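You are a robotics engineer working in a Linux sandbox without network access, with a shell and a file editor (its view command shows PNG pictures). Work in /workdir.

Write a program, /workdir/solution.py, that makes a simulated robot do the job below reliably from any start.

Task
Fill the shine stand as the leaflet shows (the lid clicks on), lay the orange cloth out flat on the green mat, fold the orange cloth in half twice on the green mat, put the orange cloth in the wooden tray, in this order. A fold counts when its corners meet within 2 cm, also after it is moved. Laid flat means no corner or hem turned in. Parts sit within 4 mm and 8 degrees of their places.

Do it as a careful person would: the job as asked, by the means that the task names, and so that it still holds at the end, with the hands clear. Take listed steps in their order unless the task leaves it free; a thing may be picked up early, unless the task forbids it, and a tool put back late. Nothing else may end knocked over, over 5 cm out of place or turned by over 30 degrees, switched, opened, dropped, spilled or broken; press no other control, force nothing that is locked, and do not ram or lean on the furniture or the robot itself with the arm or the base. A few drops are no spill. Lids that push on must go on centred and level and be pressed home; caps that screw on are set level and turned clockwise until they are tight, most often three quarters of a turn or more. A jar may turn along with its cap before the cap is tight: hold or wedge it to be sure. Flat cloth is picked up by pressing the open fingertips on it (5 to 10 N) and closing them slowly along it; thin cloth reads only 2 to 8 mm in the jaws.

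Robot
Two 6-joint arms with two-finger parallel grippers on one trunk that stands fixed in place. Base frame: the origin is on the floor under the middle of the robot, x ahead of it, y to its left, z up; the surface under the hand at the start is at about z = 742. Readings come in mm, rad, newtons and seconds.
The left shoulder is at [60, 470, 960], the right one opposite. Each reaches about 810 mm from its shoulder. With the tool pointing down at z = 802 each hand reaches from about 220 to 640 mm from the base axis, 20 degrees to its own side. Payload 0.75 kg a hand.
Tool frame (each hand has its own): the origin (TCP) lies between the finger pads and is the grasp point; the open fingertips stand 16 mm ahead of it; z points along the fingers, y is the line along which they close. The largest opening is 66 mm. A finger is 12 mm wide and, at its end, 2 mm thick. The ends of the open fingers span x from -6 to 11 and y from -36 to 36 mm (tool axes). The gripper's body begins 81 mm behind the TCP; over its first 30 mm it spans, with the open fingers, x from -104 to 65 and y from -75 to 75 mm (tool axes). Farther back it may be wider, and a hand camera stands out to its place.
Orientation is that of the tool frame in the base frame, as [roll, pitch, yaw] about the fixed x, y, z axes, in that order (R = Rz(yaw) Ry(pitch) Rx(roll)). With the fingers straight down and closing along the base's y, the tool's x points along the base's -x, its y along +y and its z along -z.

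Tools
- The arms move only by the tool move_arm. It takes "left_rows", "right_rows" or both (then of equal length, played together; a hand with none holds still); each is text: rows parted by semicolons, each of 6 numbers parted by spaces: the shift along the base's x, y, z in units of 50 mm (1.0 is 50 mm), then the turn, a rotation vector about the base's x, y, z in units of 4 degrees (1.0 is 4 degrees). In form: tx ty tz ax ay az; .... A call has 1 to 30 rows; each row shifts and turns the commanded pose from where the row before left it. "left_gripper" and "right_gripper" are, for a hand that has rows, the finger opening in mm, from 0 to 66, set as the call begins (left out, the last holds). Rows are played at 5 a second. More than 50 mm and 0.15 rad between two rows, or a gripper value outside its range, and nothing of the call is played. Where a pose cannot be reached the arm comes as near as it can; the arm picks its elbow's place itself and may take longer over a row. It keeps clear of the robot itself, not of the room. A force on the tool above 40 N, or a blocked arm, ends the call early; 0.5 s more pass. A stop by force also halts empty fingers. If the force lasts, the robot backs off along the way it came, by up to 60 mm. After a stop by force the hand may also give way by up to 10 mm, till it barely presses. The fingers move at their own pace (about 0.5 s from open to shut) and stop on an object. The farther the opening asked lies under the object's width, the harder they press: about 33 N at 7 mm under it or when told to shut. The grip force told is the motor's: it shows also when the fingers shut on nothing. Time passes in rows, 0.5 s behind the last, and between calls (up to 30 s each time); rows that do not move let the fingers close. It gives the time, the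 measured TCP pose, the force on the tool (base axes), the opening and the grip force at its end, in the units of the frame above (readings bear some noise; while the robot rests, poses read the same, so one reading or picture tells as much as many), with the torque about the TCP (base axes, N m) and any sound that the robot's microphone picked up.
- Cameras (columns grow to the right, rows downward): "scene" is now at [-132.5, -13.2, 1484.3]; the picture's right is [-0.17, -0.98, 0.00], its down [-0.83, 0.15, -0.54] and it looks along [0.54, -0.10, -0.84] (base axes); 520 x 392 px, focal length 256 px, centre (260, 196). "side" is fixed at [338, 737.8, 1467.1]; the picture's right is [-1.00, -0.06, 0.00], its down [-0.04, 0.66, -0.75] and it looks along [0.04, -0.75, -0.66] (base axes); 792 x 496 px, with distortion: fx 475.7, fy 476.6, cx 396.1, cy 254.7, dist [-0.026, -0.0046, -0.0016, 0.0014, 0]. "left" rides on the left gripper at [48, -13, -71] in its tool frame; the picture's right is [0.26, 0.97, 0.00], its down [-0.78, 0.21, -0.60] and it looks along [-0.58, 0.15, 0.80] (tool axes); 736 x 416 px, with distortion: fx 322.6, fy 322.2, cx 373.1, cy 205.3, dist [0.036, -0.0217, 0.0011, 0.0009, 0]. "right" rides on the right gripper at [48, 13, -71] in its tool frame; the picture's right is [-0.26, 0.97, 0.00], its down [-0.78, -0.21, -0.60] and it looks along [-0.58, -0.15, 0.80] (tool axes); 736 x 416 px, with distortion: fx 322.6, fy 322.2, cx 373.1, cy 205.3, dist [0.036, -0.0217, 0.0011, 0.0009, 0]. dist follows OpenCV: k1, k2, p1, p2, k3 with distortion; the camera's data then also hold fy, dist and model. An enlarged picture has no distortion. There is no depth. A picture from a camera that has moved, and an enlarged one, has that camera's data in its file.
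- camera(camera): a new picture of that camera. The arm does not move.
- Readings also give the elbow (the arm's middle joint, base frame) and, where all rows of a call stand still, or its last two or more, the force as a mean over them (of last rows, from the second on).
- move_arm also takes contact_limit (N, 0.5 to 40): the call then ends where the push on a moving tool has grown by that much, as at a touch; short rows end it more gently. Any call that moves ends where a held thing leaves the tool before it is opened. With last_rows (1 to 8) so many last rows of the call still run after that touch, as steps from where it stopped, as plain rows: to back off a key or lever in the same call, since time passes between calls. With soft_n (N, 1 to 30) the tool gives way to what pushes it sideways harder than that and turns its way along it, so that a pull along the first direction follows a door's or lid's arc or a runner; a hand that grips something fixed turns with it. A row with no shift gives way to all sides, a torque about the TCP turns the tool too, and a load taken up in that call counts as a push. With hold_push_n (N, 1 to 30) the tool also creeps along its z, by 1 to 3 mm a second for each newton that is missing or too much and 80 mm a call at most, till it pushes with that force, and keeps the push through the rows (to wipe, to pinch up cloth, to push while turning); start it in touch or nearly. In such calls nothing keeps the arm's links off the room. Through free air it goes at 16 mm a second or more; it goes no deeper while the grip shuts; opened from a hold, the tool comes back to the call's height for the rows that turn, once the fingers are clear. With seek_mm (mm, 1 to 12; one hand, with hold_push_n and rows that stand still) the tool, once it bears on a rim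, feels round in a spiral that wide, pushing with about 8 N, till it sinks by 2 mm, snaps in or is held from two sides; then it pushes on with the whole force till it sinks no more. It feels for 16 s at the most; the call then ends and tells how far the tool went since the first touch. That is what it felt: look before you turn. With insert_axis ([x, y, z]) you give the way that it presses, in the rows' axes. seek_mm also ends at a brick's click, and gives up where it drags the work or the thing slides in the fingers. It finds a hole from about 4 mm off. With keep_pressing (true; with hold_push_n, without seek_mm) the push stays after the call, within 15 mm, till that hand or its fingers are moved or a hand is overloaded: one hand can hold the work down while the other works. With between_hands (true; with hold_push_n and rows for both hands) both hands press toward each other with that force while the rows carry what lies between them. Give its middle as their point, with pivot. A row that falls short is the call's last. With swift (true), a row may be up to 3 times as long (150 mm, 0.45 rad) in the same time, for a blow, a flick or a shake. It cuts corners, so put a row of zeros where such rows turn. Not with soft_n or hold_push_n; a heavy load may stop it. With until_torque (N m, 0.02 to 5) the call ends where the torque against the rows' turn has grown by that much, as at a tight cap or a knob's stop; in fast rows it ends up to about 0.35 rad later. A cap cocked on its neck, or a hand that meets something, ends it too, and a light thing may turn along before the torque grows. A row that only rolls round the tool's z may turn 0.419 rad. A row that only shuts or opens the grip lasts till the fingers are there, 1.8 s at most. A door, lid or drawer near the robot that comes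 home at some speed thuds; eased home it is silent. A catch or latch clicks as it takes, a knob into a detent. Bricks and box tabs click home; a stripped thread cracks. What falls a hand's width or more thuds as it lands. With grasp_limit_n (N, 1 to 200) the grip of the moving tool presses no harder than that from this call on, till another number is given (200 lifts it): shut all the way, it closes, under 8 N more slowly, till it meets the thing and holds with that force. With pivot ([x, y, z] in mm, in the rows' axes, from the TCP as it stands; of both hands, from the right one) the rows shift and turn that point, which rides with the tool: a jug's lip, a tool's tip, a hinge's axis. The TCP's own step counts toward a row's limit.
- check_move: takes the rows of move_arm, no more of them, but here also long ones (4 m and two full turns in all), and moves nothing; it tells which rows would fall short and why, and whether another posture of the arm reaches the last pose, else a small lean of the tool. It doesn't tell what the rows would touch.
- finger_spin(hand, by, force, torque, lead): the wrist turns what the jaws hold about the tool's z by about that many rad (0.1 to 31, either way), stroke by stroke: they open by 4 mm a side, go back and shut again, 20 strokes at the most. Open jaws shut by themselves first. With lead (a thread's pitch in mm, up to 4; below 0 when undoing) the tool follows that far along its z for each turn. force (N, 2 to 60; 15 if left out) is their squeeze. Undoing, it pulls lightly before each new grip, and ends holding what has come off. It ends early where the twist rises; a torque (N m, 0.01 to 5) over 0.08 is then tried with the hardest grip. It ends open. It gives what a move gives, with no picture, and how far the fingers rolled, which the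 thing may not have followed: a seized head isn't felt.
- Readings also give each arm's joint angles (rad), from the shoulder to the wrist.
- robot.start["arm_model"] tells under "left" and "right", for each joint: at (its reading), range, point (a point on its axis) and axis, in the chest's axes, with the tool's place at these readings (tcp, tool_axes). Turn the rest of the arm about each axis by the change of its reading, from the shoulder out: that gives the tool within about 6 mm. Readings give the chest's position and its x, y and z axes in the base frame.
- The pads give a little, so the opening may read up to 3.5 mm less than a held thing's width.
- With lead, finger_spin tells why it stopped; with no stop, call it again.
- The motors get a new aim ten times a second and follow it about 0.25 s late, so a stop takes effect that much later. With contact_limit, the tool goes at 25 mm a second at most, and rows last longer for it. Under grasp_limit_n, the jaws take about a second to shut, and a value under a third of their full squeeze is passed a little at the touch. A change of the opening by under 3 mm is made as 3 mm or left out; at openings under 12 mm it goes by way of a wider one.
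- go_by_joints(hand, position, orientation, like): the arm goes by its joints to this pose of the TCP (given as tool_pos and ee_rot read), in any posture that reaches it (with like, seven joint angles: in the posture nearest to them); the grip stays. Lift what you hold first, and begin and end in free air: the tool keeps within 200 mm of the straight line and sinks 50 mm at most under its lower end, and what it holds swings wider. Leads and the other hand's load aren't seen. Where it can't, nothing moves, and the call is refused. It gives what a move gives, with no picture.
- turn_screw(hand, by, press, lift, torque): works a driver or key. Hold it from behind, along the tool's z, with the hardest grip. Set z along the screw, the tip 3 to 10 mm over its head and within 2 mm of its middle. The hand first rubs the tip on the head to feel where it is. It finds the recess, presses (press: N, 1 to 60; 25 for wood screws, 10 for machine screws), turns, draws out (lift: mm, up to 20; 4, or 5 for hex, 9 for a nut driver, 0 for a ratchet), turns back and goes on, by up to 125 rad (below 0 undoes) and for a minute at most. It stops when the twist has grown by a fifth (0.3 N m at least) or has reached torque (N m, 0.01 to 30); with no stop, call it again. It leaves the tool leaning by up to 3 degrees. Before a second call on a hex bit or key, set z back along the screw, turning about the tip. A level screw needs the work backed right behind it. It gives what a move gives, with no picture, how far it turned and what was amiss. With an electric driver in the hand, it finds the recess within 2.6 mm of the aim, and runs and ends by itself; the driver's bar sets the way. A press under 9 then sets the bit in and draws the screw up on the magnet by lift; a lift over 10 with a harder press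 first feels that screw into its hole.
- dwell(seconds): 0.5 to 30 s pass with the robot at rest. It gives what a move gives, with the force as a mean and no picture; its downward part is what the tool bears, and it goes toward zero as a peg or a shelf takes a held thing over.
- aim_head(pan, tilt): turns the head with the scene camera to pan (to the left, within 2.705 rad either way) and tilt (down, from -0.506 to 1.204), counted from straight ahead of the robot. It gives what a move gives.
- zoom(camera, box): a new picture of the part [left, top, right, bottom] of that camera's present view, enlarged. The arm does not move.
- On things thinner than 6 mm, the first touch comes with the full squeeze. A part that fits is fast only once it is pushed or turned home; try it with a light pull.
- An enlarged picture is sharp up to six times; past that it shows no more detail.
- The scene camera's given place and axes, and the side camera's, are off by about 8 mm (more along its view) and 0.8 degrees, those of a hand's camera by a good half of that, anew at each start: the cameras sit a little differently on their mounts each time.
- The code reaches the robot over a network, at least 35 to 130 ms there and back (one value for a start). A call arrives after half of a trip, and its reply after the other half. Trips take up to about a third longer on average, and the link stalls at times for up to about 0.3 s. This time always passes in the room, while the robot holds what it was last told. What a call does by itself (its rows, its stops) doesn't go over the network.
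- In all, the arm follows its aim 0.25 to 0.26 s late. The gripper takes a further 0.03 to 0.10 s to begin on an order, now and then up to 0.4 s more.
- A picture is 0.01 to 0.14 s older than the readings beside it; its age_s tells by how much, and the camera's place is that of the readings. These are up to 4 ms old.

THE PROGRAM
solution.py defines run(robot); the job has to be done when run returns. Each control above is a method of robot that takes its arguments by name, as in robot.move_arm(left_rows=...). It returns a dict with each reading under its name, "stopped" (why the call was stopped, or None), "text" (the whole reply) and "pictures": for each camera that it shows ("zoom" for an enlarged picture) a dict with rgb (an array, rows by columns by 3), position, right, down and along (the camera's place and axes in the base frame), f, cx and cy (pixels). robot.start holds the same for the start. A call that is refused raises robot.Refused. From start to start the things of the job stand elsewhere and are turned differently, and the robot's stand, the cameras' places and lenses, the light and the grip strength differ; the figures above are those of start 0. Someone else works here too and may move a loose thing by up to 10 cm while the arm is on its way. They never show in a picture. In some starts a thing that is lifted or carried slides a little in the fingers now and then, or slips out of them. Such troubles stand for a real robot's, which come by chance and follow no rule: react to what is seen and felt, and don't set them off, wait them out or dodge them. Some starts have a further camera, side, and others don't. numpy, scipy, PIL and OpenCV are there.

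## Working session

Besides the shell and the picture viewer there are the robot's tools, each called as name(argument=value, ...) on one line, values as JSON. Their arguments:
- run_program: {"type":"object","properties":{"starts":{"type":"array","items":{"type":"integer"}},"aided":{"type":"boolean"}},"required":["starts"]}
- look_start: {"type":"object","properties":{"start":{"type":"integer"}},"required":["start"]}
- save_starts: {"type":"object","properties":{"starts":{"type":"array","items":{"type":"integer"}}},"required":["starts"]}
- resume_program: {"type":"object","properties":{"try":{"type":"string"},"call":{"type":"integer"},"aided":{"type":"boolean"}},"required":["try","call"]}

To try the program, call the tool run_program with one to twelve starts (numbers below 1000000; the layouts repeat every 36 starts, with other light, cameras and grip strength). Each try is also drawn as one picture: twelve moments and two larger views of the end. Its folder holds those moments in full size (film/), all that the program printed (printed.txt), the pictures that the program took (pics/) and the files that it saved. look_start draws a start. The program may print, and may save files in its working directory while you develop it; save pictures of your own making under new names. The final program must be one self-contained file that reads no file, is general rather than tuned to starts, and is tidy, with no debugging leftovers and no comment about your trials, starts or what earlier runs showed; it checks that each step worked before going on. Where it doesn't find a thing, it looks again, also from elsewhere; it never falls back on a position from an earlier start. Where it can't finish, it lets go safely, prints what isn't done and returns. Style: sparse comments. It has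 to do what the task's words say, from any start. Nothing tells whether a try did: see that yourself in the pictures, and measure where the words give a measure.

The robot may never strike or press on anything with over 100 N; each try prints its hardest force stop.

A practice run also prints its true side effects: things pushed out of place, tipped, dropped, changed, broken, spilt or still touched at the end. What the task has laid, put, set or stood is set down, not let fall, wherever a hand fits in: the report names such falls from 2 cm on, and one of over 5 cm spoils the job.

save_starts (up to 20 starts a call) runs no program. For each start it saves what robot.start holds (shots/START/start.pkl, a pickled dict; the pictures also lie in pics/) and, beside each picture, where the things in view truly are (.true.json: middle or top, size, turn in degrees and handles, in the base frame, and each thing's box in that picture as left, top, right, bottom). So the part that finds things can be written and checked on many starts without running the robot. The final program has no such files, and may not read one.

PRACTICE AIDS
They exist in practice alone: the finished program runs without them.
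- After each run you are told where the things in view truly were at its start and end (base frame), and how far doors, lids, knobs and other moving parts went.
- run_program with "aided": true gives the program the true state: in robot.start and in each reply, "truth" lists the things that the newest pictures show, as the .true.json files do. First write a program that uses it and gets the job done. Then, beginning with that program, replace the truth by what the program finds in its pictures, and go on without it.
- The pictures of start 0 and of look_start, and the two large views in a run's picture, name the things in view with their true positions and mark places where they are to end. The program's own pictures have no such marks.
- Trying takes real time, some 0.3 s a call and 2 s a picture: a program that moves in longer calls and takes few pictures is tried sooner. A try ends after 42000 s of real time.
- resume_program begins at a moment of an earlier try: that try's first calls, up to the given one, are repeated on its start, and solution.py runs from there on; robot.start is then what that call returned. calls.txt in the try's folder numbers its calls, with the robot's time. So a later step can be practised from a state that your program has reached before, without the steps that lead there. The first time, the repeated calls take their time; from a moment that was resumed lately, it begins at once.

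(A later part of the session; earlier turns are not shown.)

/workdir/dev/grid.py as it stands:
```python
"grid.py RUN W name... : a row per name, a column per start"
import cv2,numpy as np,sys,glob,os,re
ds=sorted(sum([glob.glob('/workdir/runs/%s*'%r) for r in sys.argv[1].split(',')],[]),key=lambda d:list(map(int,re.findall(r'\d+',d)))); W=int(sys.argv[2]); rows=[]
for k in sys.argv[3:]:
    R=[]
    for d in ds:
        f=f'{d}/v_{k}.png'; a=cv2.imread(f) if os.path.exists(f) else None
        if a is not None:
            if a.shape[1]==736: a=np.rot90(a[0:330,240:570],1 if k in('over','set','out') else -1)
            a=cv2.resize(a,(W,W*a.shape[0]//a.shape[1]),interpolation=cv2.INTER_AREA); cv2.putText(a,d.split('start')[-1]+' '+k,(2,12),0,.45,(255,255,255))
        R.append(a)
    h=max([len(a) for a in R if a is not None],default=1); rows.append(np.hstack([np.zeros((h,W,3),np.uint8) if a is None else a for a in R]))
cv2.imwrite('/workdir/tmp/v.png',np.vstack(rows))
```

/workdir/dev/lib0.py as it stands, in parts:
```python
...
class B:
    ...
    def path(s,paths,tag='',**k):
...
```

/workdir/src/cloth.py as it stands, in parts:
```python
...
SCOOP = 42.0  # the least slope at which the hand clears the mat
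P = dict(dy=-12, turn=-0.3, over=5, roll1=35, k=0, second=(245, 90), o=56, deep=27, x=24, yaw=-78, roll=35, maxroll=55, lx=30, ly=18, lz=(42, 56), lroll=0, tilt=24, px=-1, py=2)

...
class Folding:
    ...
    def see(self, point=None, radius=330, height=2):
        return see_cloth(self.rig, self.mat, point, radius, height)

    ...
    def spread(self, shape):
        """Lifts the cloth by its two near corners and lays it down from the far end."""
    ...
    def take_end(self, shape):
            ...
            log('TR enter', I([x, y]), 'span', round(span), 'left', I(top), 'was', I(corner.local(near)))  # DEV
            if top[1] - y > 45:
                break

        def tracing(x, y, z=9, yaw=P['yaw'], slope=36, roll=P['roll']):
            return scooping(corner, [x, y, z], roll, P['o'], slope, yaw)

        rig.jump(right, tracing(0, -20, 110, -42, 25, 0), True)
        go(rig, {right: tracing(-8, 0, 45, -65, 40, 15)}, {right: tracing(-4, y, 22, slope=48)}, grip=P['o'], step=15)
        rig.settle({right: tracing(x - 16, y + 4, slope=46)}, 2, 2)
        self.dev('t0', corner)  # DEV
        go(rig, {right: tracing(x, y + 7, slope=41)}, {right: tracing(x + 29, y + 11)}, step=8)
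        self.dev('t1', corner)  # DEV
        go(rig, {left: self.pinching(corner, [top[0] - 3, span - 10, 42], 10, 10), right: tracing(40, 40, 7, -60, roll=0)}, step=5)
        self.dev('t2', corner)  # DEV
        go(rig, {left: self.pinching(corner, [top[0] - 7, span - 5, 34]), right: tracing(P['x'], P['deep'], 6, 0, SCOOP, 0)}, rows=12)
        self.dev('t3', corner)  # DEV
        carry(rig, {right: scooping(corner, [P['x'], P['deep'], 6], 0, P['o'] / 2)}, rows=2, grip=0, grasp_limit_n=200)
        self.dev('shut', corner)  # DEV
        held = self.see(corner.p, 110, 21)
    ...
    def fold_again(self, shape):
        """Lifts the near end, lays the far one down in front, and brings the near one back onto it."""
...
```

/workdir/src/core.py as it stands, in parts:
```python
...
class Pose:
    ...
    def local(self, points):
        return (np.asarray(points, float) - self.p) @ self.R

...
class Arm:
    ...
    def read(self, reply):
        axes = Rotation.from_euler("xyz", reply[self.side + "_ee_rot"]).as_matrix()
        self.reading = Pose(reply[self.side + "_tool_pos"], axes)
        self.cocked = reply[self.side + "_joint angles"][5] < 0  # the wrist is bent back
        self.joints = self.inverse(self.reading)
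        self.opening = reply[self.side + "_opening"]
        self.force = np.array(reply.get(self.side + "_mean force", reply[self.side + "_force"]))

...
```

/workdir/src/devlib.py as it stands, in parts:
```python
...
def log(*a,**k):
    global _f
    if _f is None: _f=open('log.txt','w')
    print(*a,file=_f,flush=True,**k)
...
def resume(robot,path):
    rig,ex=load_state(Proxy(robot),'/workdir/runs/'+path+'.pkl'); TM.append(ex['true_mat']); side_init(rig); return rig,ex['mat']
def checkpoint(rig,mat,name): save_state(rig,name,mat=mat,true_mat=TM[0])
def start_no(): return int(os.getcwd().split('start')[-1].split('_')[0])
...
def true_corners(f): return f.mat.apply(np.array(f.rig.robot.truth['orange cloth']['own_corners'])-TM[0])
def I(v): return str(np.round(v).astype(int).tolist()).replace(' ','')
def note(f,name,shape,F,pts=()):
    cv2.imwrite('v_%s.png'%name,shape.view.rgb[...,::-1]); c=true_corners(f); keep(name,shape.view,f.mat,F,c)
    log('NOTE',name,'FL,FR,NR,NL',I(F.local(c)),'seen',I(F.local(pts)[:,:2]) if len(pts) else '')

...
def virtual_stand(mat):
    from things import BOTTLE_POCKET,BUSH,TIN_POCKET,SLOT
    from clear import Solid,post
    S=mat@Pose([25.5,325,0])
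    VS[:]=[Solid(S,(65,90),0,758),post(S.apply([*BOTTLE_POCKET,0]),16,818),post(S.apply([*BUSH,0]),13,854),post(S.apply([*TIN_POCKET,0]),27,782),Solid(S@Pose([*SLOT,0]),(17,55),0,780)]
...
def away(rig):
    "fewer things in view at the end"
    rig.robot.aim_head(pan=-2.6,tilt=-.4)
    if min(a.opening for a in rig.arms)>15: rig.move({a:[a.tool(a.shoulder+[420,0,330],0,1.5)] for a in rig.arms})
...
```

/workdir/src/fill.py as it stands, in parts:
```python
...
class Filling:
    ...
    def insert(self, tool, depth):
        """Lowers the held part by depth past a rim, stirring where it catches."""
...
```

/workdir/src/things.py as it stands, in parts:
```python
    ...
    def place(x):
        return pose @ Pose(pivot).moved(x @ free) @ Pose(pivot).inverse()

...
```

```bash
cd /workdir && cat src/devlib.py dev/dry.py src/clear.py dev/full_cloth.py; sed -n '/def find_tray/,$p' dev/cloth_m2.py
```

```text
import os,pickle,time,sys
from core import *
np.set_printoptions(precision=1,suppress=True,linewidth=190)
class Proxy:
    "records every call, for offline work"
    def __init__(s,robot): s._r=robot; s.start=robot.start; s.Refused=robot.Refused; s.calls=[]; s.truth={t['name']:t for t in robot.start.get('truth',[])}
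    def __getattr__(s,n):
        f=getattr(s._r,n)
        def g(**k):
            try: r=f(**k)
            except s.Refused as e: log('REFUSED',len(s.calls),n,e); raise
            s.calls.append((n,k,r))
            if r.get('pictures'): s.truth.update({t['name']:t for t in r.get('truth',[])})
            if r['stopped']: log('STOPPED',len(s.calls),r['stopped'])
            if not r.get('pictures'):
                for l in r['text'].split('\n'):
                    if not l.startswith(('t:','left_','right_','left joints','right joints','chest','head pan','stops so far')) and l.strip() and l!=r['stopped']: log('TEXT',len(s.calls),l[:200])
            return r
        return g
_f=None
def log(*a,**k):
    global _f
    if _f is None: _f=open('log.txt','w')
    print(*a,file=_f,flush=True,**k)
def save_state(rig,name,**extra):
    r=rig.robot; rig.robot=None
    pickle.dump((rig,extra),open(name+'.pkl','wb')); rig.robot=r; log('state',name,'at call',len(r.calls))
def load_state(robot,path):
    rig,extra=pickle.load(open(path,'rb')); rig.robot=robot; rig.snaps=0; return rig,extra
def cloth_truth(rig,mat,tag=''):
    v=rig.head_view(mat.p-[25,0,0],310); t=rig.robot.truth['orange cloth']; c=np.array(t['own_corners'])
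    log(tag,len(rig.robot.calls),'cloth',(c-at_height(mat.p,0)).astype(int).tolist(),t['lies_open'],t['top_z'],'sides',norm(c-np.roll(c,-1,0)))
    return c
def peek(rig,p,r=150):
    if 'side' not in SIDE: return
    v=SIDE['side']; c=v.project(p); h=r*v.scale(p)*np.array([1,.63])
    rig.robot.zoom(camera='side',box=[float(x) for x in np.r_[c-h,c+h]])
SIDE={}
def side_init(rig):
    try: SIDE['side']=View(rig.robot.camera(camera='side')['pictures']['side'])
    except Exception as e: log('no side',e)
S6=[1,1,1,57,57,57]
def st(rig,tag,*arms):
    log(tag,len(rig.robot.calls),*['%s %.1f %.1f %.1f F%d %d %d o%.1f'%(a.side[0],*a.aim.twist_to(a.pose)[:3],*a.force.round(),a.opening) for a in arms or rig.arms])
def begin(robot):
    from calib import find_mat,calibrate_hands
    robot=Proxy(robot); rig=Rig(robot); path='/workdir/cache/%d.pkl'%start_no()
    if os.path.exists(path):
        old,ex=pickle.load(open(path,'rb')); mat,tm=ex['mat'],ex['true_mat']; rig.head=old.head
        for a,b in zip(rig.arms,old.arms): a.calibration=b.calibration; a.lead=b.lead
        for arm in rig.arms: rig.jump(arm,arm.home)
        rig.take(robot.aim_head(pan=-0.06,tilt=0.88)); rig.take(robot.dwell(seconds=.5))
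        from calib import fit_grid
        rig.head=rig.head.placed(fit_grid(rig.head_view(mat.p-[25,0,0],310),mat,(8,4,2))[0].pose)
    else:
        for arm in rig.arms: rig.jump(arm,arm.home)
        mat=find_mat(rig); tm=np.array(robot.truth['green mat']['top'])
        calibrate_hands(rig,mat); rig.park(); save_state(rig,'cal',mat=mat,true_mat=tm)
    from calib import recentre
    mat=recentre(rig,mat); side_init(rig); TM.append(tm)
    return rig,mat
TM=[]
def resume(robot,path):
    rig,ex=load_state(Proxy(robot),'/workdir/runs/'+path+'.pkl'); TM.append(ex['true_mat']); side_init(rig); return rig,ex['mat']
def checkpoint(rig,mat,name): save_state(rig,name,mat=mat,true_mat=TM[0])
def start_no(): return int(os.getcwd().split('start')[-1].split('_')[0])
def ctruth(rig,tag=''):
    t=rig.robot.truth.get('orange cloth')
    if not t or not TM: return
    c=np.array(t['own_corners'])-TM[0]
    log(tag,len(rig.robot.calls),'TRUE',c.astype(int).tolist(),t['lies_open'],t['top_z'],'sides',norm(c-np.roll(c,-1,0)))
    return c
NAMES={'wax tin':'small wax tin','tin lid':'blue tin lid','bottle':'white lotion bottle','dauber':'dauber','brush':'red shine brush'}
def ptruth(rig,mat,kind,pose):
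    t=rig.robot.truth.get(NAMES[kind.name])
    if not t or not TM: return ''
    return 'TRUE %.1f %.1f %.1f t%d'%(*(mat.apply(np.array(t['centre'])-TM[0])-pose.apply([0,0,kind.height/2])),t['tilt'])
KEPT=[]
def keep(name,*a):
    KEPT.append(name); pickle.dump(a,open('k%02d %s.pkl'%(len(KEPT),name),'wb'))

_play=Rig.play
def _checked(self,paths,**k):
    from clear import hand_points,Solid
    from scipy.spatial import cKDTree
    P=hand_points(40); B=Solid(Pose([-120,0,0]),(300,700),0,870); n=len(next(iter(paths.values()))); gap=body=stand=999
    for i in list(range(0,n,2))+[n-1]:
        a,b=[(paths[x][i] if x in paths else x.aim).apply(P) for x in self.arms]
        gap=min(gap,cKDTree(a).query(b[::2],distance_upper_bound=60)[0].min()); body=min(body,B.distance(a).min(),B.distance(b).min())
        if VS: stand=min(stand,*[S.distance(np.r_[a,b]).min() for S in VS])
    if gap<8 or body<5 or stand<15: log('TEXT close',len(self.robot.calls),'gap %.0f body %.0f stand %.0f'%(gap,body,stand))
    return _play(self,paths,**k)
Rig.play=_checked
def spread(c,n):
    if c is None: return ''
    d=c[:,None]-c[None]
    if n==1: d=np.array([c[3]-c[0],c[2]-c[1]])
    return 'xy %.0f 3d %.0f'%(norm(d[...,:2]).max(),norm(d).max())+(' %s'%d.astype(int).tolist() if n==1 else '')
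def snap(rig,name,point,radius):
    v=rig.head_view(point,radius); cv2.imwrite('v_%s.png'%name,v.rgb[...,::-1]); return v
def sidesnap(rig,name,p,r):
    if 'side' not in SIDE: return
    v=SIDE['side']; c=v.project(p); h=r*v.scale(p)*np.array([1,.63])
    cv2.imwrite('v_%s.png'%name,rig.robot.zoom(camera='side',box=[float(x) for x in np.r_[c-h,c+h]])['pictures']['zoom']['rgb'][...,::-1])

def true_corners(f): return f.mat.apply(np.array(f.rig.robot.truth['orange cloth']['own_corners'])-TM[0])
def I(v): return str(np.round(v).astype(int).tolist()).replace(' ','')
def note(f,name,shape,F,pts=()):
    cv2.imwrite('v_%s.png'%name,shape.view.rgb[...,::-1]); c=true_corners(f); keep(name,shape.view,f.mat,F,c)
    log('NOTE',name,'FL,FR,NR,NL',I(F.local(c)),'seen',I(F.local(pts)[:,:2]) if len(pts) else '')

VS=[]
def virtual_stand(mat):
    from things import BOTTLE_POCKET,BUSH,TIN_POCKET,SLOT
    from clear import Solid,post
    S=mat@Pose([25.5,325,0])
    VS[:]=[Solid(S,(65,90),0,758),post(S.apply([*BOTTLE_POCKET,0]),16,818),post(S.apply([*BUSH,0]),13,854),post(S.apply([*TIN_POCKET,0]),27,782),Solid(S@Pose([*SLOT,0]),(17,55),0,780)]
def again(f,step,s):
    from cloth import Mishap
    for k in range(3):
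        try: return step(s)
        except Mishap as e:
            log('TROUBLE',step.__name__,e)
            if 'pinch' not in str(e) and 'moved' not in str(e): raise
            f.rig.move({a:[a.aim.shifted(-UP*15*(a.opening<15))] for a in f.rig.arms},step=10)
            f.rig.move({a:[a.aim.shifted(UP*110)] for a in f.rig.arms},grip=40,step=15); f.rig.park(); s=f.see()
    raise Trouble('gave up')

def away(rig):
    "fewer things in view at the end"
    rig.robot.aim_head(pan=-2.6,tilt=-.4)
    if min(a.opening for a in rig.arms)>15: rig.move({a:[a.tool(a.shoulder+[420,0,330],0,1.5)] for a in rig.arms})
Arm.cocked=False
"kinematic dry run of Folding steps"
import sys,pickle; sys.path.insert(0,'/workdir/src')
import cloth,devlib
from cloth import *
from scipy.spatial import cKDTree
np.set_printoptions(precision=2)
B=Solid(Pose([-120,0,0]),(300,700),0,870)
class Poly(ClothShape):
    def __init__(s,pts):
        p=np.array([at_height(q,MAT_Z) for q in pts]+[at_height(pts[0],MAT_Z)]); run=np.r_[0,np.cumsum(norm(np.diff(p,axis=0)))]
        s.edge=np.stack([np.interp(np.arange(0,run[-1]),run,c) for c in p.T],-1); s.centre=s.edge.mean(0); s.corners=s.extremes(); s.view=type('V',(),dict(pose=Pose([-132,-13,1484])))
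    def still_in(s,*a): return True
def setup(path='047_start2/turn',verbose=False):
    rig,ex=pickle.load(open('/workdir/runs/%s.pkl'%path,'rb')); mat=ex['mat']; virtual_stand(mat); n=[0]
    def play(self,paths,grip=None,**k):
        n[0]+=1; out=[]; line=[f for f in __import__('inspect').stack() if f.frame.f_locals.get('self').__class__.__name__=='Folding'][0].lineno
        for a,ps in paths.items():
            if grip is not None: a.opening=max(3,grip[a] if isinstance(grip,dict) else grip)
            q=np.array([a.joints_for(p) for p in [a.aim]+ps]); m=np.minimum(q-a.limits[:,0],a.limits[:,1]-q).min(0)
            span=max(norm(p.p-p.R[:,2]*HAND-a.shoulder-a.calibration[12:]) for p in ps)
            if m.min()<.03 or verbose: out.append('%s j%d margin %.2f'%(a.side,m.argmin()+1,m.min()))
            if np.abs(q[:,4]).min()<.25: out.append('%s singular %.2f'%(a.side,np.abs(q[:,4]).min()))
            if np.abs(np.diff(q,axis=0)).max()>.4: out.append('%s step %.2f'%(a.side,np.abs(np.diff(q,axis=0)).max()))
            if span>597: out.append('%s span %.0f'%(a.side,span))
        c=[]
        for i in range(len(ps)):
            l,r=[(paths[a][i] if a in paths else a.aim).apply(hand_points(a.opening)) for a in self.arms]; b=np.r_[l,r]
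            c.append([cKDTree(l).query(r,distance_upper_bound=99)[0].min(),B.distance(b).min(),min(S.distance(b).min() for S in VS),b[:,2].min()-MAT_Z])
        for name,v,lim in zip(('gap','body','stand','low'),np.min(c,0),(8,0,20,-3)):
            if v<lim or verbose: out.append('%s %.0f'%(name,v))
        if out: print('line',line,*out,sep='  ')
        for a,ps in paths.items(): a.aim=ps[-1]; a.joints=a.joints_for(ps[-1])
        return True
    def jump(self,a,pose,cocked=False): a.cocked=cocked; a.aim=pose; a.joints=a.joints_for(pose); return play(self,{a:[pose]})
    Rig.play=play; Rig.jump=jump; Rig.head_view=lambda *a:None
    for k in ('note','snap','st','log','sidesnap'): setattr(cloth,k,lambda *a,**k:None)
    cloth.true_corners=lambda f:np.zeros((4,3))
    Folding.dev=lambda *a,**k:None
    return Folding(rig,mat)
def rect(x,y,w,h): return Poly([(x,y),(x+w,y),(x+w,y+h),(x,y+h)])
if __name__=='__main__':
    P.update(eval('dict(%s)'%(sys.argv[1:] or [''])[0]))
    for mx in P.get('mx',(445,545)):
      for my in P.get('my',(-100,-150,-200)):
        print('MAT',mx,my); f=setup(verbose=P.get('v')); f.mat=Pose([mx,my,MAT_Z]); virtual_stand(f.mat); y=.5*my-80
        seq=iter([None,Poly([(368,y+20),(668,y),(668,y+175),(448,y+135)]),rect(348,y+33,300,160),rect(min(mx-110,370)-35,y-8,150,175),None]); f.see=lambda *a:next(seq)
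        f.turn(rect(277,min(-60,my+50)-150,175,300))
        f.fold_again(rect(376,y,305,175))
from core import *

# ---------------------------------------------------------------- clearance

class Solid:
    """An upright box with rounded upright edges, from the table to top; a cylinder if half is zero."""

    def __init__(self, pose, half, radius, top):
        self.pose, self.half, self.radius, self.top = pose, np.array(half, float), radius, top

    def distance(self, points):
        side = box_distance(self.pose.local(points), self.half, self.radius)
        above = points[:, 2] - self.top
        return np.where((side > 0) & (above > 0), np.hypot(side, above), np.maximum(side, above))


def post(point, radius, top):
    return Solid(Pose(point), (0, 0), radius, top)


def block(low, high, pitch=14.0):
    axes = [np.linspace(a, b, int(np.ceil(abs(b - a) / pitch)) + 1) for a, b in zip(low, high)]
    return np.stack(np.meshgrid(*axes), -1).reshape(-1, 3)


HAND_BODY = [block((-38, -76, -112), (32, 76, -78)), block((-110, -24, -160), (-38, 24, -81)),
             block((30, -30, -90), (64, 30, -56)), block((-40, -38, -230), (36, 38, -112), 24)]


def hand_pieces(opening):
    """The hand as convex clouds of points in the tool's frame."""
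    finger = np.concatenate([block((-5 - 0.32 * back, opening / 2, 16 - back),
                                   (10 + 0.28 * back, opening / 2 + min(2.5 + 0.57 * back, 42), 16 - back), 7)
                             for back in (0, 4, 9, 16, 25, 36, 49, 64, 80)])
    return [finger, finger * [1, -1, 1]] + HAND_BODY


def hand_points(opening):
    return np.concatenate(hand_pieces(opening))


def hide_arm(view, arm):
    """Marks what the arm covers in a picture from the head."""
    shoulder, elbow, wrist = (block(point - 35, point + 35, 70) + arm.calibration[12:]
                              for point in arm.chain(arm.joints + arm.calibration[:6])[1][1:4])
    links = [np.r_[shoulder, elbow], np.r_[elbow, wrist]]
    for points in links + [arm.pose.apply(piece) for piece in hand_pieces(arm.opening)]:
        cv2.fillConvexPoly(view.hidden, cv2.convexHull(np.int32(np.clip(view.project(points), -9999, 9999))), 1)


def clearance(pose, solids, points):
    points = pose.apply(points)
    return min([solid.distance(points).min() for solid in solids], default=999.0)
import sys; sys.path.insert(0,'/workdir/src')
from cloth import *
V={}
def run(robot):
    P.update(V.get(start_no(),{}))
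    try:
        rig,mat=begin(robot); virtual_stand(mat); f=Folding(rig,mat); s=f.see()
        s=again(f,f.spread,s); note(f,'flat',s,mat); checkpoint(rig,mat,'flat')
        s=again(f,f.fold_once,s); note(f,'fold1',s,mat); log('RESULT f1',spread(true_corners(f),1)); checkpoint(rig,mat,'fold1')
        s=again(f,f.turn,s); note(f,'turn',s,mat); checkpoint(rig,mat,'turn')
        s=again(f,f.fold_again,s)
        note(f,'fold2',s,f.place); log('RESULT f2',spread(true_corners(f),2),I(f.place.local(true_corners(f)))); checkpoint(rig,mat,'fold2')
    except Trouble as e: log('TROUBLE',e)
    away(rig)
    def find_tray(self):
        for radius in (260, 420):
            middle = self.mat.apply([0, -350, 0])
            pose, support = TRAY.search(self.rig.head_view(middle, radius), middle, (radius, radius))
            log('tray', round(support, 2), pose and self.mat.local(pose.p))  # DEV
            if support > TRAY.enough:
                return Pose(pose.p + 5 * UP, rot_z(np.pi / 2 + wrap(pose.yaw, np.pi)))
        raise Trouble("the wooden tray was not found")

    def stow(self, shape):
        """Draws the folded cloth into the tray by the middle of its last fold."""
        rig, arm = self.rig, self.right
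        tray = self.find_tray()
        box = shape.box()[0]
        spine = Pose(shape.edge_at(box @ Pose(np.zeros(3), rot_z(np.pi)), 0), box.R @ rot_z(np.pi / 2))

        def at(frame, x, z, roll=0.0):
            return finger_pose(frame, frame.apply([x, 0, z]), -1, 0, np.radians(roll))

        x = P['o3'] / 2 - 4
        rig.move({arm: [at(spine, x, 120), at(spine, x, 50, P['roll3'])]}, grip=P['o3'])
        self.pinch(shape, {arm: at(spine, x, 4, P['roll3'])}, TWO_LAYERS, P['force3'], P['sweep3'] * spine.R[:, 0])
        rig.move({arm: [at(spine, -25, 48), at(tray, 165, 48), at(tray, 90, 48), at(tray, 0, 40), at(tray, -62, 22, 15),
                        at(tray, -68, 14, 30)]}, step=15)
        rig.move({arm: [arm.aim]}, grip=30)
        rig.move({arm: [arm.aim.shifted(-80 * arm.aim.R[:, 2])]}, step=15)
        rig.park(arm)
        snap(rig, 'tray', tray.p, 170)  # DEV
```

```bash
cd /workdir && python3 - <<'E'
import re
s=open('src/cloth.py').read()
s=s.replace("maxroll=55, lx=30, ly=18, lz=(42, 56), lroll=0","maxroll=28, lx=30, ly=18, lz=(52, 64), lroll=10")
s=s.replace("yaw=-78, roll=35","yaw=-74, roll=35")
s=s.replace("tracing(-4, y, 22, slope=48)","tracing(-4, y, 22, slope=42)").replace("tracing(x - 16, y + 4, slope=46)","tracing(x - 16, y + 4, slope=42)").replace("tracing(x, y + 7, slope=41)","tracing(x, y + 7, slope=39)")
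open('src/cloth.py','w').write(s)
E
python3 dev/dry.py "mx=[445,545],my=[-100,-200]"
cat > solution.py <<'E'
import sys; sys.path.insert(0,'/workdir/src')
from cloth import *
V={}
def run(robot):
    P.update(V.get(start_no(),{}))
    try:
        rig,mat=resume(robot,'054_start%d/turn'%start_no()); virtual_stand(mat); f=Folding(rig,mat); s=f.see(np.array([520,-60,742.]),230,3)
        log('TR pre',spread(true_corners(f),1))
        s=f.fold_again(s)
        note(f,'fold2',s,f.place); log('RESULT f2',spread(true_corners(f),2),I(f.place.local(true_corners(f)))); checkpoint(rig,mat,'fold2')
    except Trouble as e: log('TROUBLE',e)
    away(rig)
E
```

```text
MAT 445 -100
line  215  right singular 0.23  right step 0.41
line  239  right j6 margin -0.00
line  240  right j6 margin -0.00
MAT 445 -200
line  193  stand 14
line  207  stand 14
line  208  stand 14
line  209  stand 14
line  211  stand 14
line  213  stand 9
line  215  stand 11
line  239  right j6 margin 0.02
line  240  right j6 margin 0.02
MAT 545 -100
line  215  right singular 0.23  right step 0.41
line  239  right j6 margin -0.06
line  240  right j6 margin -0.06
MAT 545 -200
line  239  right j6 margin -0.04
line  240  right j6 margin -0.04
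```

```bash
cd /workdir && sed -n 236,242p src/cloth.py && python3 dev/dry.py "mx=[445,545],my=[-100,-200],maxroll=18"; cat solution.py
```

```text
        start = Pose([min(self.mat.p[0] - 110, 370), near[1] + 12, MAT_Z], corner.R)
        hang, half = 300 - aside, 150
        carry(rig, both(corner @ Pose([0, 30, 0]), 40, 60, 30), both(start, 90, 200, 75), both(start, 80, hang + 35), step=25)
        carry(rig, both(start, -85, hang + 40), step=30, rest=5)
        carry(rig, both(start, -85, hang + 24), both(start, 33, hang - 25), both(start, half + 8, hang - half + 12), step=25, rest=2)
        laid = self.see(start.apply([30, 30, 0]), 120, 3)
MAT 445 -100
line  215  right singular 0.23  right step 0.41
MAT 445 -200
line  193  stand 14
line  207  stand 14
line  208  stand 14
line  209  stand 14
line  211  stand 14
line  213  stand 9
line  215  stand 11
MAT 545 -100
line  215  right singular 0.23  right step 0.41
MAT 545 -200
import sys; sys.path.insert(0,'/workdir/src')
from cloth import *
V={}
def run(robot):
    P.update(V.get(start_no(),{}))
    try:
        rig,mat=resume(robot,'054_start%d/turn'%start_no()); virtual_stand(mat); f=Folding(rig,mat); s=f.see(np.array([520,-60,742.]),230,3)
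        log('TR pre',spread(true_corners(f),1))
        s=f.fold_again(s)
        note(f,'fold2',s,f.place); log('RESULT f2',spread(true_corners(f),2),I(f.place.local(true_corners(f)))); checkpoint(rig,mat,'fold2')
    except Trouble as e: log('TROUBLE',e)
    away(rig)
```

```bash
cd /workdir && sed -i 's/maxroll=28/maxroll=18/' src/cloth.py && grep -n "^P = " src/cloth.py
```

```text
12:P = dict(dy=-12, turn=-0.3, over=5, roll1=35, k=0, second=(245, 90), o=56, deep=27, x=24, yaw=-74, roll=35, maxroll=18, lx=30, ly=18, lz=(52, 64), lroll=10, tilt=24, px=-1, py=2)
```

resume_program(try="054_start1", call=54, aided=true)

```text
start 1: the program ran to its end; ended at 152 s after 52 calls; force stops 0; side effects: none; picture: runs/059_start1/film.png
truly, at the start (base frame, mm): small wax tin middle [241.0, 160.0, 754.0], turned 138.0 degrees; white lotion bottle middle [260.0, 334.0, 775.0], turned 57.0 degrees; red shine brush middle [347.0, 161.0, 756.0], turned 128.0 degrees; dauber middle [355.0, 330.0, 797.0], turned -90.0 degrees; blue tin lid middle [252.0, 263.0, 745.0], turned 96.0 degrees; orange cloth middle [457.0, -59.0, 753.0], its own corners [[545.0, 43.0, 744.0], [607.0, -102.0, 743.0], [417.0, -199.0, 743.0], [280.0, 29.0, 743.0]], 52% lying open; green mat top [445.0, -100.0, 742.0], turned -90.0 degrees; wooden tray top [415.0, -450.0, 745.0], turned -90.0 degrees; cork filler middle [410.0, 450.0, 762.0], turned 0.0 degrees; steel shank middle [305.0, 450.0, 762.0], turned 0.0 degrees; dark heel lift middle [410.0, 541.0, 763.0], turned -90.0 degrees; steel toe plate middle [516.0, 538.0, 761.0], turned -90.0 degrees; pale heel lift middle [305.0, 541.0, 763.0], turned -90.0 degrees; pale heel lift middle [410.0, 636.0, 763.0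], turned -90.0 degrees; ribbed top piece middle [515.0, 636.0, 763.0], turned -90.0 degrees; dark heel lift middle [305.0, 636.0, 763.0], turned -90.0 degrees
truly, at the end (base frame, mm): small wax tin middle [241.0, 160.0, 754.0], turned 138.0 degrees; white lotion bottle middle [260.0, 334.0, 775.0], turned 57.0 degrees; red shine brush middle [347.0, 161.0, 756.0], turned 128.0 degrees; dauber middle [355.0, 330.0, 797.0], turned -90.0 degrees; blue tin lid middle [252.0, 263.0, 745.0], turned 96.0 degrees; orange cloth middle [408.0, -74.0, 747.0], its own corners [[342.0, -167.0, 745.0], [344.0, -165.0, 744.0], [354.0, -168.0, 743.0], [352.0, -159.0, 748.0]], 27% lying open; green mat top [445.0, -100.0, 742.0], turned -90.0 degrees; wooden tray top [415.0, -450.0, 745.0], turned -90.0 degrees; steel shank middle [305.0, 450.0, 762.0], turned 0.0 degrees; pale heel lift middle [305.0, 541.0, 763.0], turned -90.0 degrees; cork filler middle [410.0, 450.0, 762.0], turned 0.0 degrees; dark heel lift middle [410.0, 541.0, 763.0], turned -90.0 degrees; wooden tray middle [415.0, -450.0, 753.0], turned -90.0 degrees; dark heel lift middle [305.0, 636.0, 763.0], turned -90.0 degrees; pale heel lift middle [410.0, 636.0, 763.0], turned -90.0 degrees; steel toe plate middle [516.0, 538.0, 761.0], turned -90.0 degrees
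```

resume_program(try="054_start2", call=55, aided=true)

```text
start 2: the program ran to its end; ended at 153 s after 51 calls; force stops 0; side effects: none; picture: runs/060_start2/film.png
truly, at the start (base frame, mm): small wax tin middle [346.0, 220.0, 754.0], turned -91.0 degrees; white lotion bottle middle [277.0, 337.0, 775.0], turned 16.0 degrees; red shine brush middle [412.0, 205.0, 755.0], turned -93.0 degrees; dauber middle [405.0, 330.0, 797.0], turned -90.0 degrees; blue tin lid middle [487.0, 374.0, 745.0], turned 3.0 degrees; orange cloth middle [465.0, -57.0, 753.0], its own corners [[538.0, 55.0, 744.0], [622.0, -76.0, 743.0], [438.0, -206.0, 743.0], [276.0, 5.0, 743.0]], 52% lying open; green mat top [495.0, -100.0, 742.0], turned -90.0 degrees; wooden tray top [465.0, -450.0, 745.0], turned -90.0 degrees; steel shank middle [355.0, 450.0, 762.0], turned 0.0 degrees; cork filler middle [460.0, 450.0, 762.0], turned 0.0 degrees
truly, at the end (base frame, mm): small wax tin middle [346.0, 220.0, 754.0], turned -91.0 degrees; white lotion bottle middle [277.0, 337.0, 775.0], turned 16.0 degrees; red shine brush middle [412.0, 205.0, 755.0], turned -93.0 degrees; dauber middle [405.0, 330.0, 797.0], turned -90.0 degrees; blue tin lid middle [487.0, 374.0, 745.0], turned 3.0 degrees; orange cloth middle [457.0, -54.0, 748.0], its own corners [[379.0, -144.0, 743.0], [383.0, -123.0, 744.0], [392.0, -138.0, 744.0], [385.0, -136.0, 746.0]], 27% lying open; green mat top [495.0, -100.0, 742.0], turned -90.0 degrees; wooden tray top [465.0, -450.0, 745.0], turned -90.0 degrees; steel shank middle [355.0, 450.0, 762.0], turned 0.0 degrees; pale heel lift middle [355.0, 541.0, 763.0], turned -90.0 degrees; dark heel lift middle [355.0, 636.0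, 763.0], turned -90.0 degrees; cork filler middle [460.0, 450.0, 762.0], turned 0.0 degrees; dark heel lift middle [460.0, 541.0, 763.0], turned -90.0 degrees; wooden tray middle [465.0, -450.0, 753.0], turned -90.0 degrees; pale heel lift middle [460.0, 636.0, 763.0], turned -90.0 degrees; steel toe plate middle [566.0, 538.0, 761.0], turned -90.0 degrees
```

resume_program(try="054_start4", call=55, aided=true)

```text
start 4: the program ran to its end; ended at 168 s after 55 calls; force stops 0; side effects: none; picture: runs/061_start4/film.png
truly, at the start (base frame, mm): small wax tin middle [480.0, 358.0, 754.0], turned 55.0 degrees; white lotion bottle middle [297.0, 305.0, 775.0], turned -129.0 degrees; red shine brush middle [370.0, 193.0, 755.0], turned 87.0 degrees; dauber middle [405.0, 330.0, 797.0], turned -90.0 degrees; blue tin lid middle [298.0, 380.0, 745.0], turned 7.0 degrees; orange cloth middle [519.0, -73.0, 753.0], its own corners [[587.0, 42.0, 745.0], [676.0, -89.0, 743.0], [500.0, -219.0, 743.0], [331.0, -14.0, 743.0]], 52% lying open; green mat top [495.0, -100.0, 742.0], turned -90.0 degrees; wooden tray top [465.0, -450.0, 745.0], turned -90.0 degrees; cork filler middle [460.0, 450.0, 762.0], turned 0.0 degrees; steel shank middle [355.0, 450.0, 762.0], turned 0.0 degrees; dark heel lift middle [460.0, 541.0, 763.0], turned -90.0 degrees; pale heel lift middle [355.0, 541.0, 763.0], turned -90.0 degrees; steel toe plate middle [566.0, 538.0, 761.0], turned -90.0 degrees
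truly, at the end (base frame, mm): small wax tin middle [480.0, 358.0, 754.0], turned 55.0 degrees; white lotion bottle middle [297.0, 305.0, 775.0], turned -129.0 degrees; red shine brush middle [370.0, 193.0, 755.0], turned 87.0 degrees; dauber middle [405.0, 330.0, 797.0], turned -90.0 degrees; blue tin lid middle [298.0, 380.0, 745.0], turned 7.0 degrees; orange cloth middle [430.0, -45.0, 750.0], its own corners [[361.0, -152.0, 754.0], [357.0, -99.0, 743.0], [372.0, -117.0, 747.0], [371.0, -142.0, 757.0]], 27% lying open; green mat top [495.0, -100.0, 742.0], turned -90.0 degrees; steel shank middle [355.0, 450.0, 762.0], turned 0.0 degrees; pale heel lift middle [355.0, 541.0, 763.0], turned -90.0 degrees; dark heel lift middle [355.0, 636.0, 763.0], turned -90.0 degrees; cork filler middle [460.0, 450.0, 762.0], turned 0.0 degrees; dark heel lift middle [460.0, 541.0, 763.0], turned -90.0 degrees; wooden tray middle [465.0, -450.0, 753.0], turned -90.0 degrees; pale heel lift middle [460.0, 636.0, 763.0], turned -90.0 degrees; steel toe plate middle [566.0, 538.0, 761.0], turned -90.0 degrees; ribbed top piece middle [565.0, 636.0, 763.0], turned -90.0 degrees
```

resume_program(try="054_start5", call=58, aided=true)

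```text
start 5: the program ran to its end; ended at 157 s after 51 calls; force stops 0; side effects: none; picture: runs/062_start5/film.png
truly, at the start (base frame, mm): small wax tin middle [346.0, 110.0, 754.0], turned 154.0 degrees; white lotion bottle middle [350.0, 237.0, 775.0], turned -147.0 degrees; red shine brush middle [446.0, 107.0, 756.0], turned 115.0 degrees; dauber middle [455.0, 280.0, 797.0], turned -90.0 degrees; blue tin lid middle [590.0, 302.0, 745.0], turned -35.0 degrees; orange cloth middle [527.0, -128.0, 753.0], its own corners [[588.0, -11.0, 744.0], [685.0, -136.0, 743.0], [512.0, -275.0, 743.0], [336.0, -83.0, 743.0]], 51% lying open; green mat top [545.0, -150.0, 742.0], turned -90.0 degrees; wooden tray top [515.0, -500.0, 745.0], turned -90.0 degrees; steel shank middle [405.0, 400.0, 762.0], turned 0.0 degrees; cork filler middle [510.0, 400.0, 762.0], turned 0.0 degrees; pale heel lift middle [405.0, 491.0, 763.0], turned -90.0 degrees
truly, at the end (base frame, mm): small wax tin middle [346.0, 110.0, 754.0], turned 154.0 degrees; white lotion bottle middle [350.0, 237.0, 775.0], turned -147.0 degrees; red shine brush middle [446.0, 107.0, 756.0], turned 115.0 degrees; dauber middle [455.0, 280.0, 797.0], turned -90.0 degrees; blue tin lid middle [590.0, 302.0, 745.0], turned -35.0 degrees; orange cloth middle [434.0, -69.0, 751.0], its own corners [[355.0, -167.0, 743.0], [407.0, -144.0, 743.0], [348.0, -50.0, 743.0], [485.0, -102.0, 765.0]], 26% lying open; green mat top [545.0, -150.0, 742.0], turned -90.0 degrees; wooden tray top [515.0, -500.0, 745.0], turned -90.0 degrees; pale heel lift middle [405.0, 491.0, 763.0], turned -90.0 degrees; steel shank middle [405.0, 400.0, 762.0], turned 0.0 degrees; dark heel lift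 middle [405.0, 586.0, 763.0], turned -90.0 degrees; dark heel lift middle [510.0, 491.0, 763.0], turned -90.0 degrees; cork filler middle [510.0, 400.0, 762.0], turned 0.0 degrees; pale heel lift middle [510.0, 586.0, 763.0], turned -90.0 degrees; wooden tray middle [515.0, -500.0, 753.0], turned -90.0 degrees; steel toe plate middle [616.0, 488.0, 761.0], turned -90.0 degrees
```

resume_program(try="054_start7", call=57, aided=true)

```text
start 7: the program ran to its end; ended at 172 s after 58 calls; force stops 0; side effects: none; picture: runs/063_start7/film.png
truly, at the start (base frame, mm): small wax tin middle [250.0, 124.0, 754.0], turned -81.0 degrees; white lotion bottle middle [274.0, 306.0, 775.0], turned 52.0 degrees; red shine brush middle [348.0, 125.0, 755.0], turned 99.0 degrees; dauber middle [355.0, 280.0, 797.0], turned -90.0 degrees; blue tin lid middle [246.0, 223.0, 745.0], turned 100.0 degrees; orange cloth middle [448.0, -109.0, 753.0], its own corners [[516.0, 4.0, 744.0], [603.0, -128.0, 743.0], [424.0, -259.0, 743.0], [261.0, -54.0, 743.0]], 51% lying open; green mat top [445.0, -150.0, 742.0], turned -90.0 degrees; wooden tray top [415.0, -500.0, 745.0], turned -90.0 degrees; cork filler middle [410.0, 400.0, 762.0], turned 0.0 degrees; steel shank middle [305.0, 400.0, 762.0], turned 0.0 degrees; dark heel lift middle [410.0, 491.0, 763.0], turned -90.0 degrees; pale heel lift middle [305.0, 491.0, 763.0], turned -90.0 degrees; steel toe plate middle [516.0, 488.0, 761.0], turned -90.0 degrees; pale heel lift middle [410.0, 586.0, 763.0], turned -90.0 degrees; dark heel lift middle [305.0, 586.0, 763.0], turned -90.0 degrees
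truly, at the end (base frame, mm): small wax tin middle [250.0, 124.0, 754.0], turned -81.0 degrees; white lotion bottle middle [274.0, 306.0, 775.0], turned 52.0 degrees; red shine brush middle [348.0, 125.0, 755.0], turned 99.0 degrees; dauber middle [355.0, 280.0, 797.0], turned -90.0 degrees; blue tin lid middle [246.0, 223.0, 745.0], turned 100.0 degrees; orange cloth middle [455.0, -184.0, 754.0], its own corners [[392.0, -190.0, 760.0], [423.0, -224.0, 743.0], [435.0, -230.0, 743.0], [431.0, -187.0, 761.0]], 22% lying open; green mat top [445.0, -150.0, 742.0], turned -90.0 degrees; wooden tray top [415.0, -500.0, 745.0], turned -90.0 degrees; pale heel lift middle [305.0, 491.0, 763.0], turned -90.0 degrees; steel shank middle [305.0, 400.0, 762.0], turned 0.0 degrees; dark heel lift middle [410.0, 491.0, 763.0], turned -90.0 degrees; cork filler middle [410.0, 400.0, 762.0], turned 0.0 degrees; pale heel lift middle [410.0, 586.0, 763.0], turned -90.0 degrees; wooden tray middle [415.0, -500.0, 753.0], turned -90.0 degrees; steel toe plate middle [516.0, 488.0, 761.0], turned -90.0 degrees; ribbed top piece middle [515.0, 586.0, 763.0], turned -90.0 degrees
```

resume_program(try="054_start12", call=56, aided=true)

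```text
start 12: the program ran to its end; ended at 167 s after 54 calls; force stops 0; side effects: none; picture: runs/064_start12/film.png
truly, at the start (base frame, mm): small wax tin middle [349.0, 92.0, 754.0], turned -71.0 degrees; white lotion bottle middle [372.0, 274.0, 775.0], turned 178.0 degrees; red shine brush middle [445.0, 120.0, 755.0], turned -109.0 degrees; dauber middle [455.0, 230.0, 797.0], turned -90.0 degrees; blue tin lid middle [451.0, 293.0, 745.0], turned 69.0 degrees; orange cloth middle [505.0, -187.0, 753.0], its own corners [[593.0, -87.0, 744.0], [657.0, -232.0, 743.0], [455.0, -328.0, 743.0], [330.0, -96.0, 743.0]], 52% lying open; green mat top [545.0, -200.0, 742.0], turned -90.0 degrees; wooden tray top [515.0, -550.0, 745.0], turned -90.0 degrees; wooden tray middle [515.0, -550.0, 753.0], turned -90.0 degrees; steel shank middle [405.0, 350.0, 762.0], turned 0.0 degrees
truly, at the end (base frame, mm): small wax tin middle [349.0, 92.0, 754.0], turned -71.0 degrees; white lotion bottle middle [372.0, 274.0, 775.0], turned 178.0 degrees; red shine brush middle [445.0, 120.0, 755.0], turned -109.0 degrees; dauber middle [455.0, 230.0, 797.0], turned -90.0 degrees; blue tin lid middle [451.0, 293.0, 745.0], turned 69.0 degrees; orange cloth middle [448.0, -118.0, 750.0], its own corners [[379.0, -202.0, 746.0], [363.0, -184.0, 743.0], [410.0, -209.0, 743.0], [393.0, -165.0, 752.0]], 26% lying open; green mat top [545.0, -200.0, 742.0], turned -90.0 degrees; wooden tray top [515.0, -550.0, 745.0], turned -90.0 degrees; pale heel lift middle [405.0, 441.0, 763.0], turned -90.0 degrees; dark heel lift middle [405.0, 536.0, 763.0], turned -90.0 degrees; steel shank middle [405.0, 350.0, 762.0], turned 0.0 degrees; dark heel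 lift middle [510.0, 441.0, 763.0], turned -90.0 degrees; pale heel lift middle [510.0, 536.0, 763.0], turned -90.0 degrees; wooden tray middle [515.0, -550.0, 753.0], turned -90.0 degrees; cork filler middle [510.0, 350.0, 762.0], turned 0.0 degrees; steel toe plate middle [616.0, 438.0, 761.0], turned -90.0 degrees
```

```bash
cd /workdir && ls runs | tail -8; for d in runs/059* runs/06*; do echo == $d; grep -E "TR |RESULT|TROUBLE|STOP|TEXT|lift" $d/log.txt | cut -c1-190; done
```

```text
057_start8
058_start12
059_start1
060_start2
061_start4
062_start5
063_start7
064_start12
== runs/059_start1
TR pre xy 16 3d 16 [[13, 8, 2], [13, 8, 1]]
lift 11 l 0.0 -1.6 2.8 F2 -3 -3 o7.2
TR enter [23,57] span 155 left [58,111,54] was [6,-26,0]
TR t0 [[0,0,1],[295,-37,1],[305,-27,2],[13,11,3]] tip [26,51,25] lag [0,1,-1] F [-2,-4,3] [6.8, 55.8]
TR t1 [[1,2,1],[295,-37,1],[305,-27,2],[15,14,3]] tip [69,57,26] lag [-1,0,-1] F [-3,-3,3] [6.8, 55.8]
TR t2 [[7,5,40],[282,-26,1],[291,-14,1],[11,18,39]] tip [54,48,30] lag [0,0,1] F [2,4,-4] [3.2, 55.8]
TR t3 [[-6,16,24],[280,-26,1],[288,-15,1],[1,28,21]] tip [26,45,27] lag [2,-1,0] F [-4,-2,2] [3.2, 55.8]
TR shut [[-2,20,24],[276,-27,1],[285,-17,1],[7,27,24]] tip [23,37,17] lag [0,1,0] F [0,1,2] [3.2, 2.5]
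TR held [32,24] [[26,-6,17],[17,-1,12]]
TR over [[5,14,32],[7,-4,2],[17,-6,2],[15,19,29]] tip [32,27,20] lag [0,1,0] F [0,-1,1] [3.2, 2.5]
TR set [[2,15,27],[7,-4,2],[17,-6,2],[13,20,24]] tip [29,26,15] lag [0,0,1] F [-2,-2,3] [44.6, 2.5]
RESULT f2 xy 13 3d 13 [[5,-6,3],[7,-4,2],[17,-6,1],[15,3,6]]
== runs/060_start2
TR pre xy 13 3d 13 [[10, 4, 2], [11, 6, 2]]
lift 10 l 0.3 0.1 -0.5 F0 -2 -2 o8.7
TR enter [23,69] span 152 left [57,122,54] was [9,-12,0]
TR t0 [[0,0,1],[296,-17,1],[306,-9,3],[9,4,3]] tip [26,61,26] lag [0,0,0] F [-2,-4,3] [8.7, 55.4]
TR t1 [[0,0,1],[296,-17,1],[306,-9,3],[9,4,3]] tip [69,69,26] lag [-1,1,-1] F [-2,-4,3] [8.7, 55.4]
TR t2 [[14,-1,36],[294,-17,1],[305,-9,3],[17,6,35]] tip [54,51,33] lag [0,3,3] F [2,5,-5] [8.7, 55.4]
TR t3 [[16,11,36],[293,-17,1],[304,-9,3],[13,19,31]] tip [24,44,25] lag [0,-2,-2] F [-3,-3,3] [8.5, 55.4]
TR shut [[14,12,33],[292,-18,1],[302,-10,3],[23,19,32]] tip [24,37,16] lag [0,1,0] F [1,1,2] [8.5, 2.9]
TR held [13,32] [[10,-4,29],[1,0,24]]
TR over [[8,6,39],[2,14,3],[11,1,7],[18,12,36]] tip [18,30,21] lag [1,0,1] F [1,0,2] [8.5, 2.7]
TR set [[4,6,33],[1,15,2],[11,1,6],[14,11,30]] tip [14,29,14] lag [0,-1,0] F [0,0,2] [43.6, 2.9]
RESULT f2 xy 21 3d 21 [[-2,-7,1],[1,14,2],[11,-1,2],[4,1,4]]
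== runs/061_start4
TR pre xy 15 3d 15 [[13, -6, 0], [12, -6, 0]]
lift 12 l 1.3 -3.1 5.1 F4 -5 -4 o2.4
TR enter [24,47] span 140 left [50,113,54] was [12,-9,0]
TR t0 [[-2,2,8],[294,2,1],[306,-5,1],[9,14,13]] tip [27,40,24] lag [0,0,-2] F [-1,-4,2] [2.4, 56.3]
TR t1 [[-1,5,3],[294,2,1],[306,-5,1],[10,15,11]] tip [69,47,26] lag [-1,1,-1] F [-2,-3,2] [2.4, 56.3]
TR t2 [[11,-15,32],[293,2,1],[305,-5,1],[18,-2,34]] tip [56,53,35] lag [1,4,5] F [2,3,-5] [2.4, 56.3]
TR t3 [[45,-8,43],[293,1,1],[304,-6,1],[40,6,45]] tip [24,46,26] lag [0,0,-1] F [-3,-1,2] [2.4, 56.3]
TR shut [[45,4,52],[291,2,1],[302,-6,1],[45,13,43]] tip [25,40,18] lag [1,4,2] F [2,3,3] [2.4, 2.4]
TR held [10,6] [[-21,1,49],[-20,0,37]]
TR over [[33,-20,50],[-6,14,3],[9,-2,7],[31,-10,44]] tip [12,21,23] lag [-2,7,3] F [1,7,3] [2.4, 2.4]
TR set [[34,-27,43],[-3,14,4],[12,-3,5],[30,-18,39]] tip [14,13,15] lag [3,-1,1] F [2,0,2] [44.4, 2.4]
RESULT f2 xy 53 3d 54 [[2,-38,12],[-3,15,1],[12,-3,5],[12,-28,15]]
== runs/062_start5
TR pre xy 15 3d 15 [[8, 12, 2], [8, 3, 0]]
lift 9 l -2.4 -1.3 1.4 F0 0 -3 o8.0
TR enter [24,69] span 155 left [54,122,54] was [5,-15,0]
TR t0 [[0,1,1],[295,-20,1],[304,-15,2],[12,27,4]] tip [27,62,25] lag [0,0,-1] F [-2,-3,3] [8.2, 55.4]
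TR t1 [[0,3,1],[295,-20,1],[304,-15,2],[13,29,3]] tip [70,67,28] lag [0,-1,1] F [-2,-3,4] [8.2, 55.4]
TR t2 [[7,2,39],[289,-19,1],[296,-16,2],[11,31,33]] tip [55,47,31] lag [0,-1,1] F [2,4,-4] [8.2, 55.4]
TR t3 [[-5,11,21],[286,-19,1],[294,-15,2],[2,38,8]] tip [24,44,26] lag [0,-2,-1] F [-4,-2,2] [8.2, 55.4]
TR shut [[-1,16,30],[283,-19,1],[291,-16,2],[4,45,22]] tip [23,36,16] lag [-1,0,-1] F [-1,1,1] [8.2, 1.5]
TR held [25,25] [[24,-3,24],[19,10,-2]]
TR over [[-1,9,36],[50,26,1],[-12,119,1],[122,72,23]] tip [23,27,21] lag [-4,0,1] F [2,0,2] [8.2, 1.5]
TR set [[2,9,29],[50,26,1],[-12,119,1],[126,70,23]] tip [25,28,14] lag [1,0,0] F [-3,-1,1] [44.2, 1.5]
RESULT f2 xy 147 3d 148 [[-3,3,1],[49,27,1],[-12,119,1],[126,70,23]]
== runs/063_start7
TR pre xy 14 3d 14 [[11, -7, 0], [10, 0, 0]]
lift 12 l 0.9 0.3 3.3 F0 1 -2 o3.0
TR enter [24,49] span 146 left [27,94,54] was [-15,-34,0]
TR enter [-24,0] span 146 left [-13,107,66] was [-55,-20,0]
TR t0 [[-40,73,6],[224,-19,1],[236,-22,1],[-45,39,1]] tip [-19,-5,27] lag [1,2,1] F [1,1,-3] [3.0, 55.5]
TR t1 [[-39,74,6],[224,-18,1],[236,-22,1],[-29,49,1]] tip [23,0,26] lag [0,0,-1] F [-2,-3,3] [3.0, 55.7]
TR t2 [[-37,68,1],[222,-19,1],[234,-22,1],[-9,53,1]] tip [53,48,28] lag [-1,0,-1] F [-3,-3,3] [3.0, 55.5]
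TR t3 [[-42,66,1],[219,-19,1],[232,-22,1],[-13,53,1]] tip [24,45,28] lag [0,-1,1] F [-4,-1,3] [2.9, 55.5]
TR shut [[-52,63,1],[218,-20,1],[230,-23,1],[-17,47,1]] tip [20,39,16] lag [-3,3,0] F [0,2,3] [3.0, 2.7]
TR held [66,-33] [[71,5,-29],[37,-6,-16]]
TEXT close 39 gap 999 body 194 stand 3
TR over [[-11,42,20],[22,7,1],[35,6,1],[28,48,15]] tip [56,20,27] lag [0,5,7] F [5,4,-2] [2.9, 2.7]
TEXT close 42 gap 999 body 194 stand 6
TEXT close 43 gap 999 body 192 stand 6
TR set [[-10,41,19],[22,7,1],[35,6,1],[28,45,14]] tip [55,13,14] lag [1,-1,0] F [2,0,3] [43.5, 2.9]
RESULT f2 xy 59 3d 61 [[-10,27,18],[23,-5,1],[36,-10,1],[29,32,19]]
== runs/064_start12
TR pre xy 13 3d 13 [[5, 11, 2], [6, 2, 1]]
lift 11 l 3.3 0.9 2.6 F1 -1 -3 o7.8
TR enter [23,58] span 155 left [54,116,54] was [10,-21,0]
TR t0 [[1,0,1],[298,-17,1],[304,-14,2],[11,20,7]] tip [27,51,26] lag [1,1,0] F [-3,-3,3] [7.7, 55.8]
TR t1 [[1,1,1],[298,-17,1],[304,-14,2],[30,39,16]] tip [68,58,28] lag [-1,1,1] F [-2,-3,3] [7.7, 55.8]
TR t2 [[9,7,37],[291,-18,1],[297,-15,2],[24,51,22]] tip [54,49,32] lag [-1,1,2] F [1,2,-4] [7.7, 55.8]
TR t3 [[12,13,33],[290,-18,1],[296,-15,2],[20,51,9]] tip [25,45,26] lag [1,-1,-1] F [-4,-2,3] [7.8, 55.8]
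TR shut [[3,17,30],[288,-18,1],[294,-15,2],[17,48,5]] tip [23,35,16] lag [-1,-1,-1] F [-1,1,1] [7.8, 2.6]
TR held [21,23] [[21,-2,23],[7,1,-17]]
TR over [[5,10,38],[-10,14,1],[39,-6,1],[18,39,11]] tip [24,27,21] lag [0,1,1] F [2,1,3] [7.4, 2.6]
TR set [[3,7,31],[-18,17,1],[32,-8,1],[15,37,7]] tip [22,24,14] lag [0,-1,0] F [2,1,0] [44.5, 2.6]
RESULT f2 xy 53 3d 53 [[-2,-2,4],[-18,16,1],[29,-9,1],[12,35,10]]
```

```bash
cd /workdir; for d in runs/054_start2 runs/057* runs/058* runs/059* runs/06*; do echo $d $(ls -lt --time-style=+%H:%M:%S $d | awk 'NR==2{a=$6} END{print $6, a}'); done; nproc; uptime; python3 dev/grid.py 059,060,061,062,063,064 330 up t0 t1 t2 t3 fold2
```

```text
runs/054_start2 00:00:00 21:39:51
runs/057_start8 00:00:00 22:34:53
runs/058_start12 00:00:00 22:47:01
runs/059_start1 00:00:00 23:39:28
runs/060_start2 00:00:00 23:49:17
runs/061_start4 00:00:00 00:03:22
runs/062_start5 00:00:00 00:16:01
runs/063_start7 00:00:00 00:33:36
runs/064_start12 00:00:00 00:41:18
2
 00:43:42 up 16:39,  0 users,  load average: 0.01, 0.01, 0.00
```

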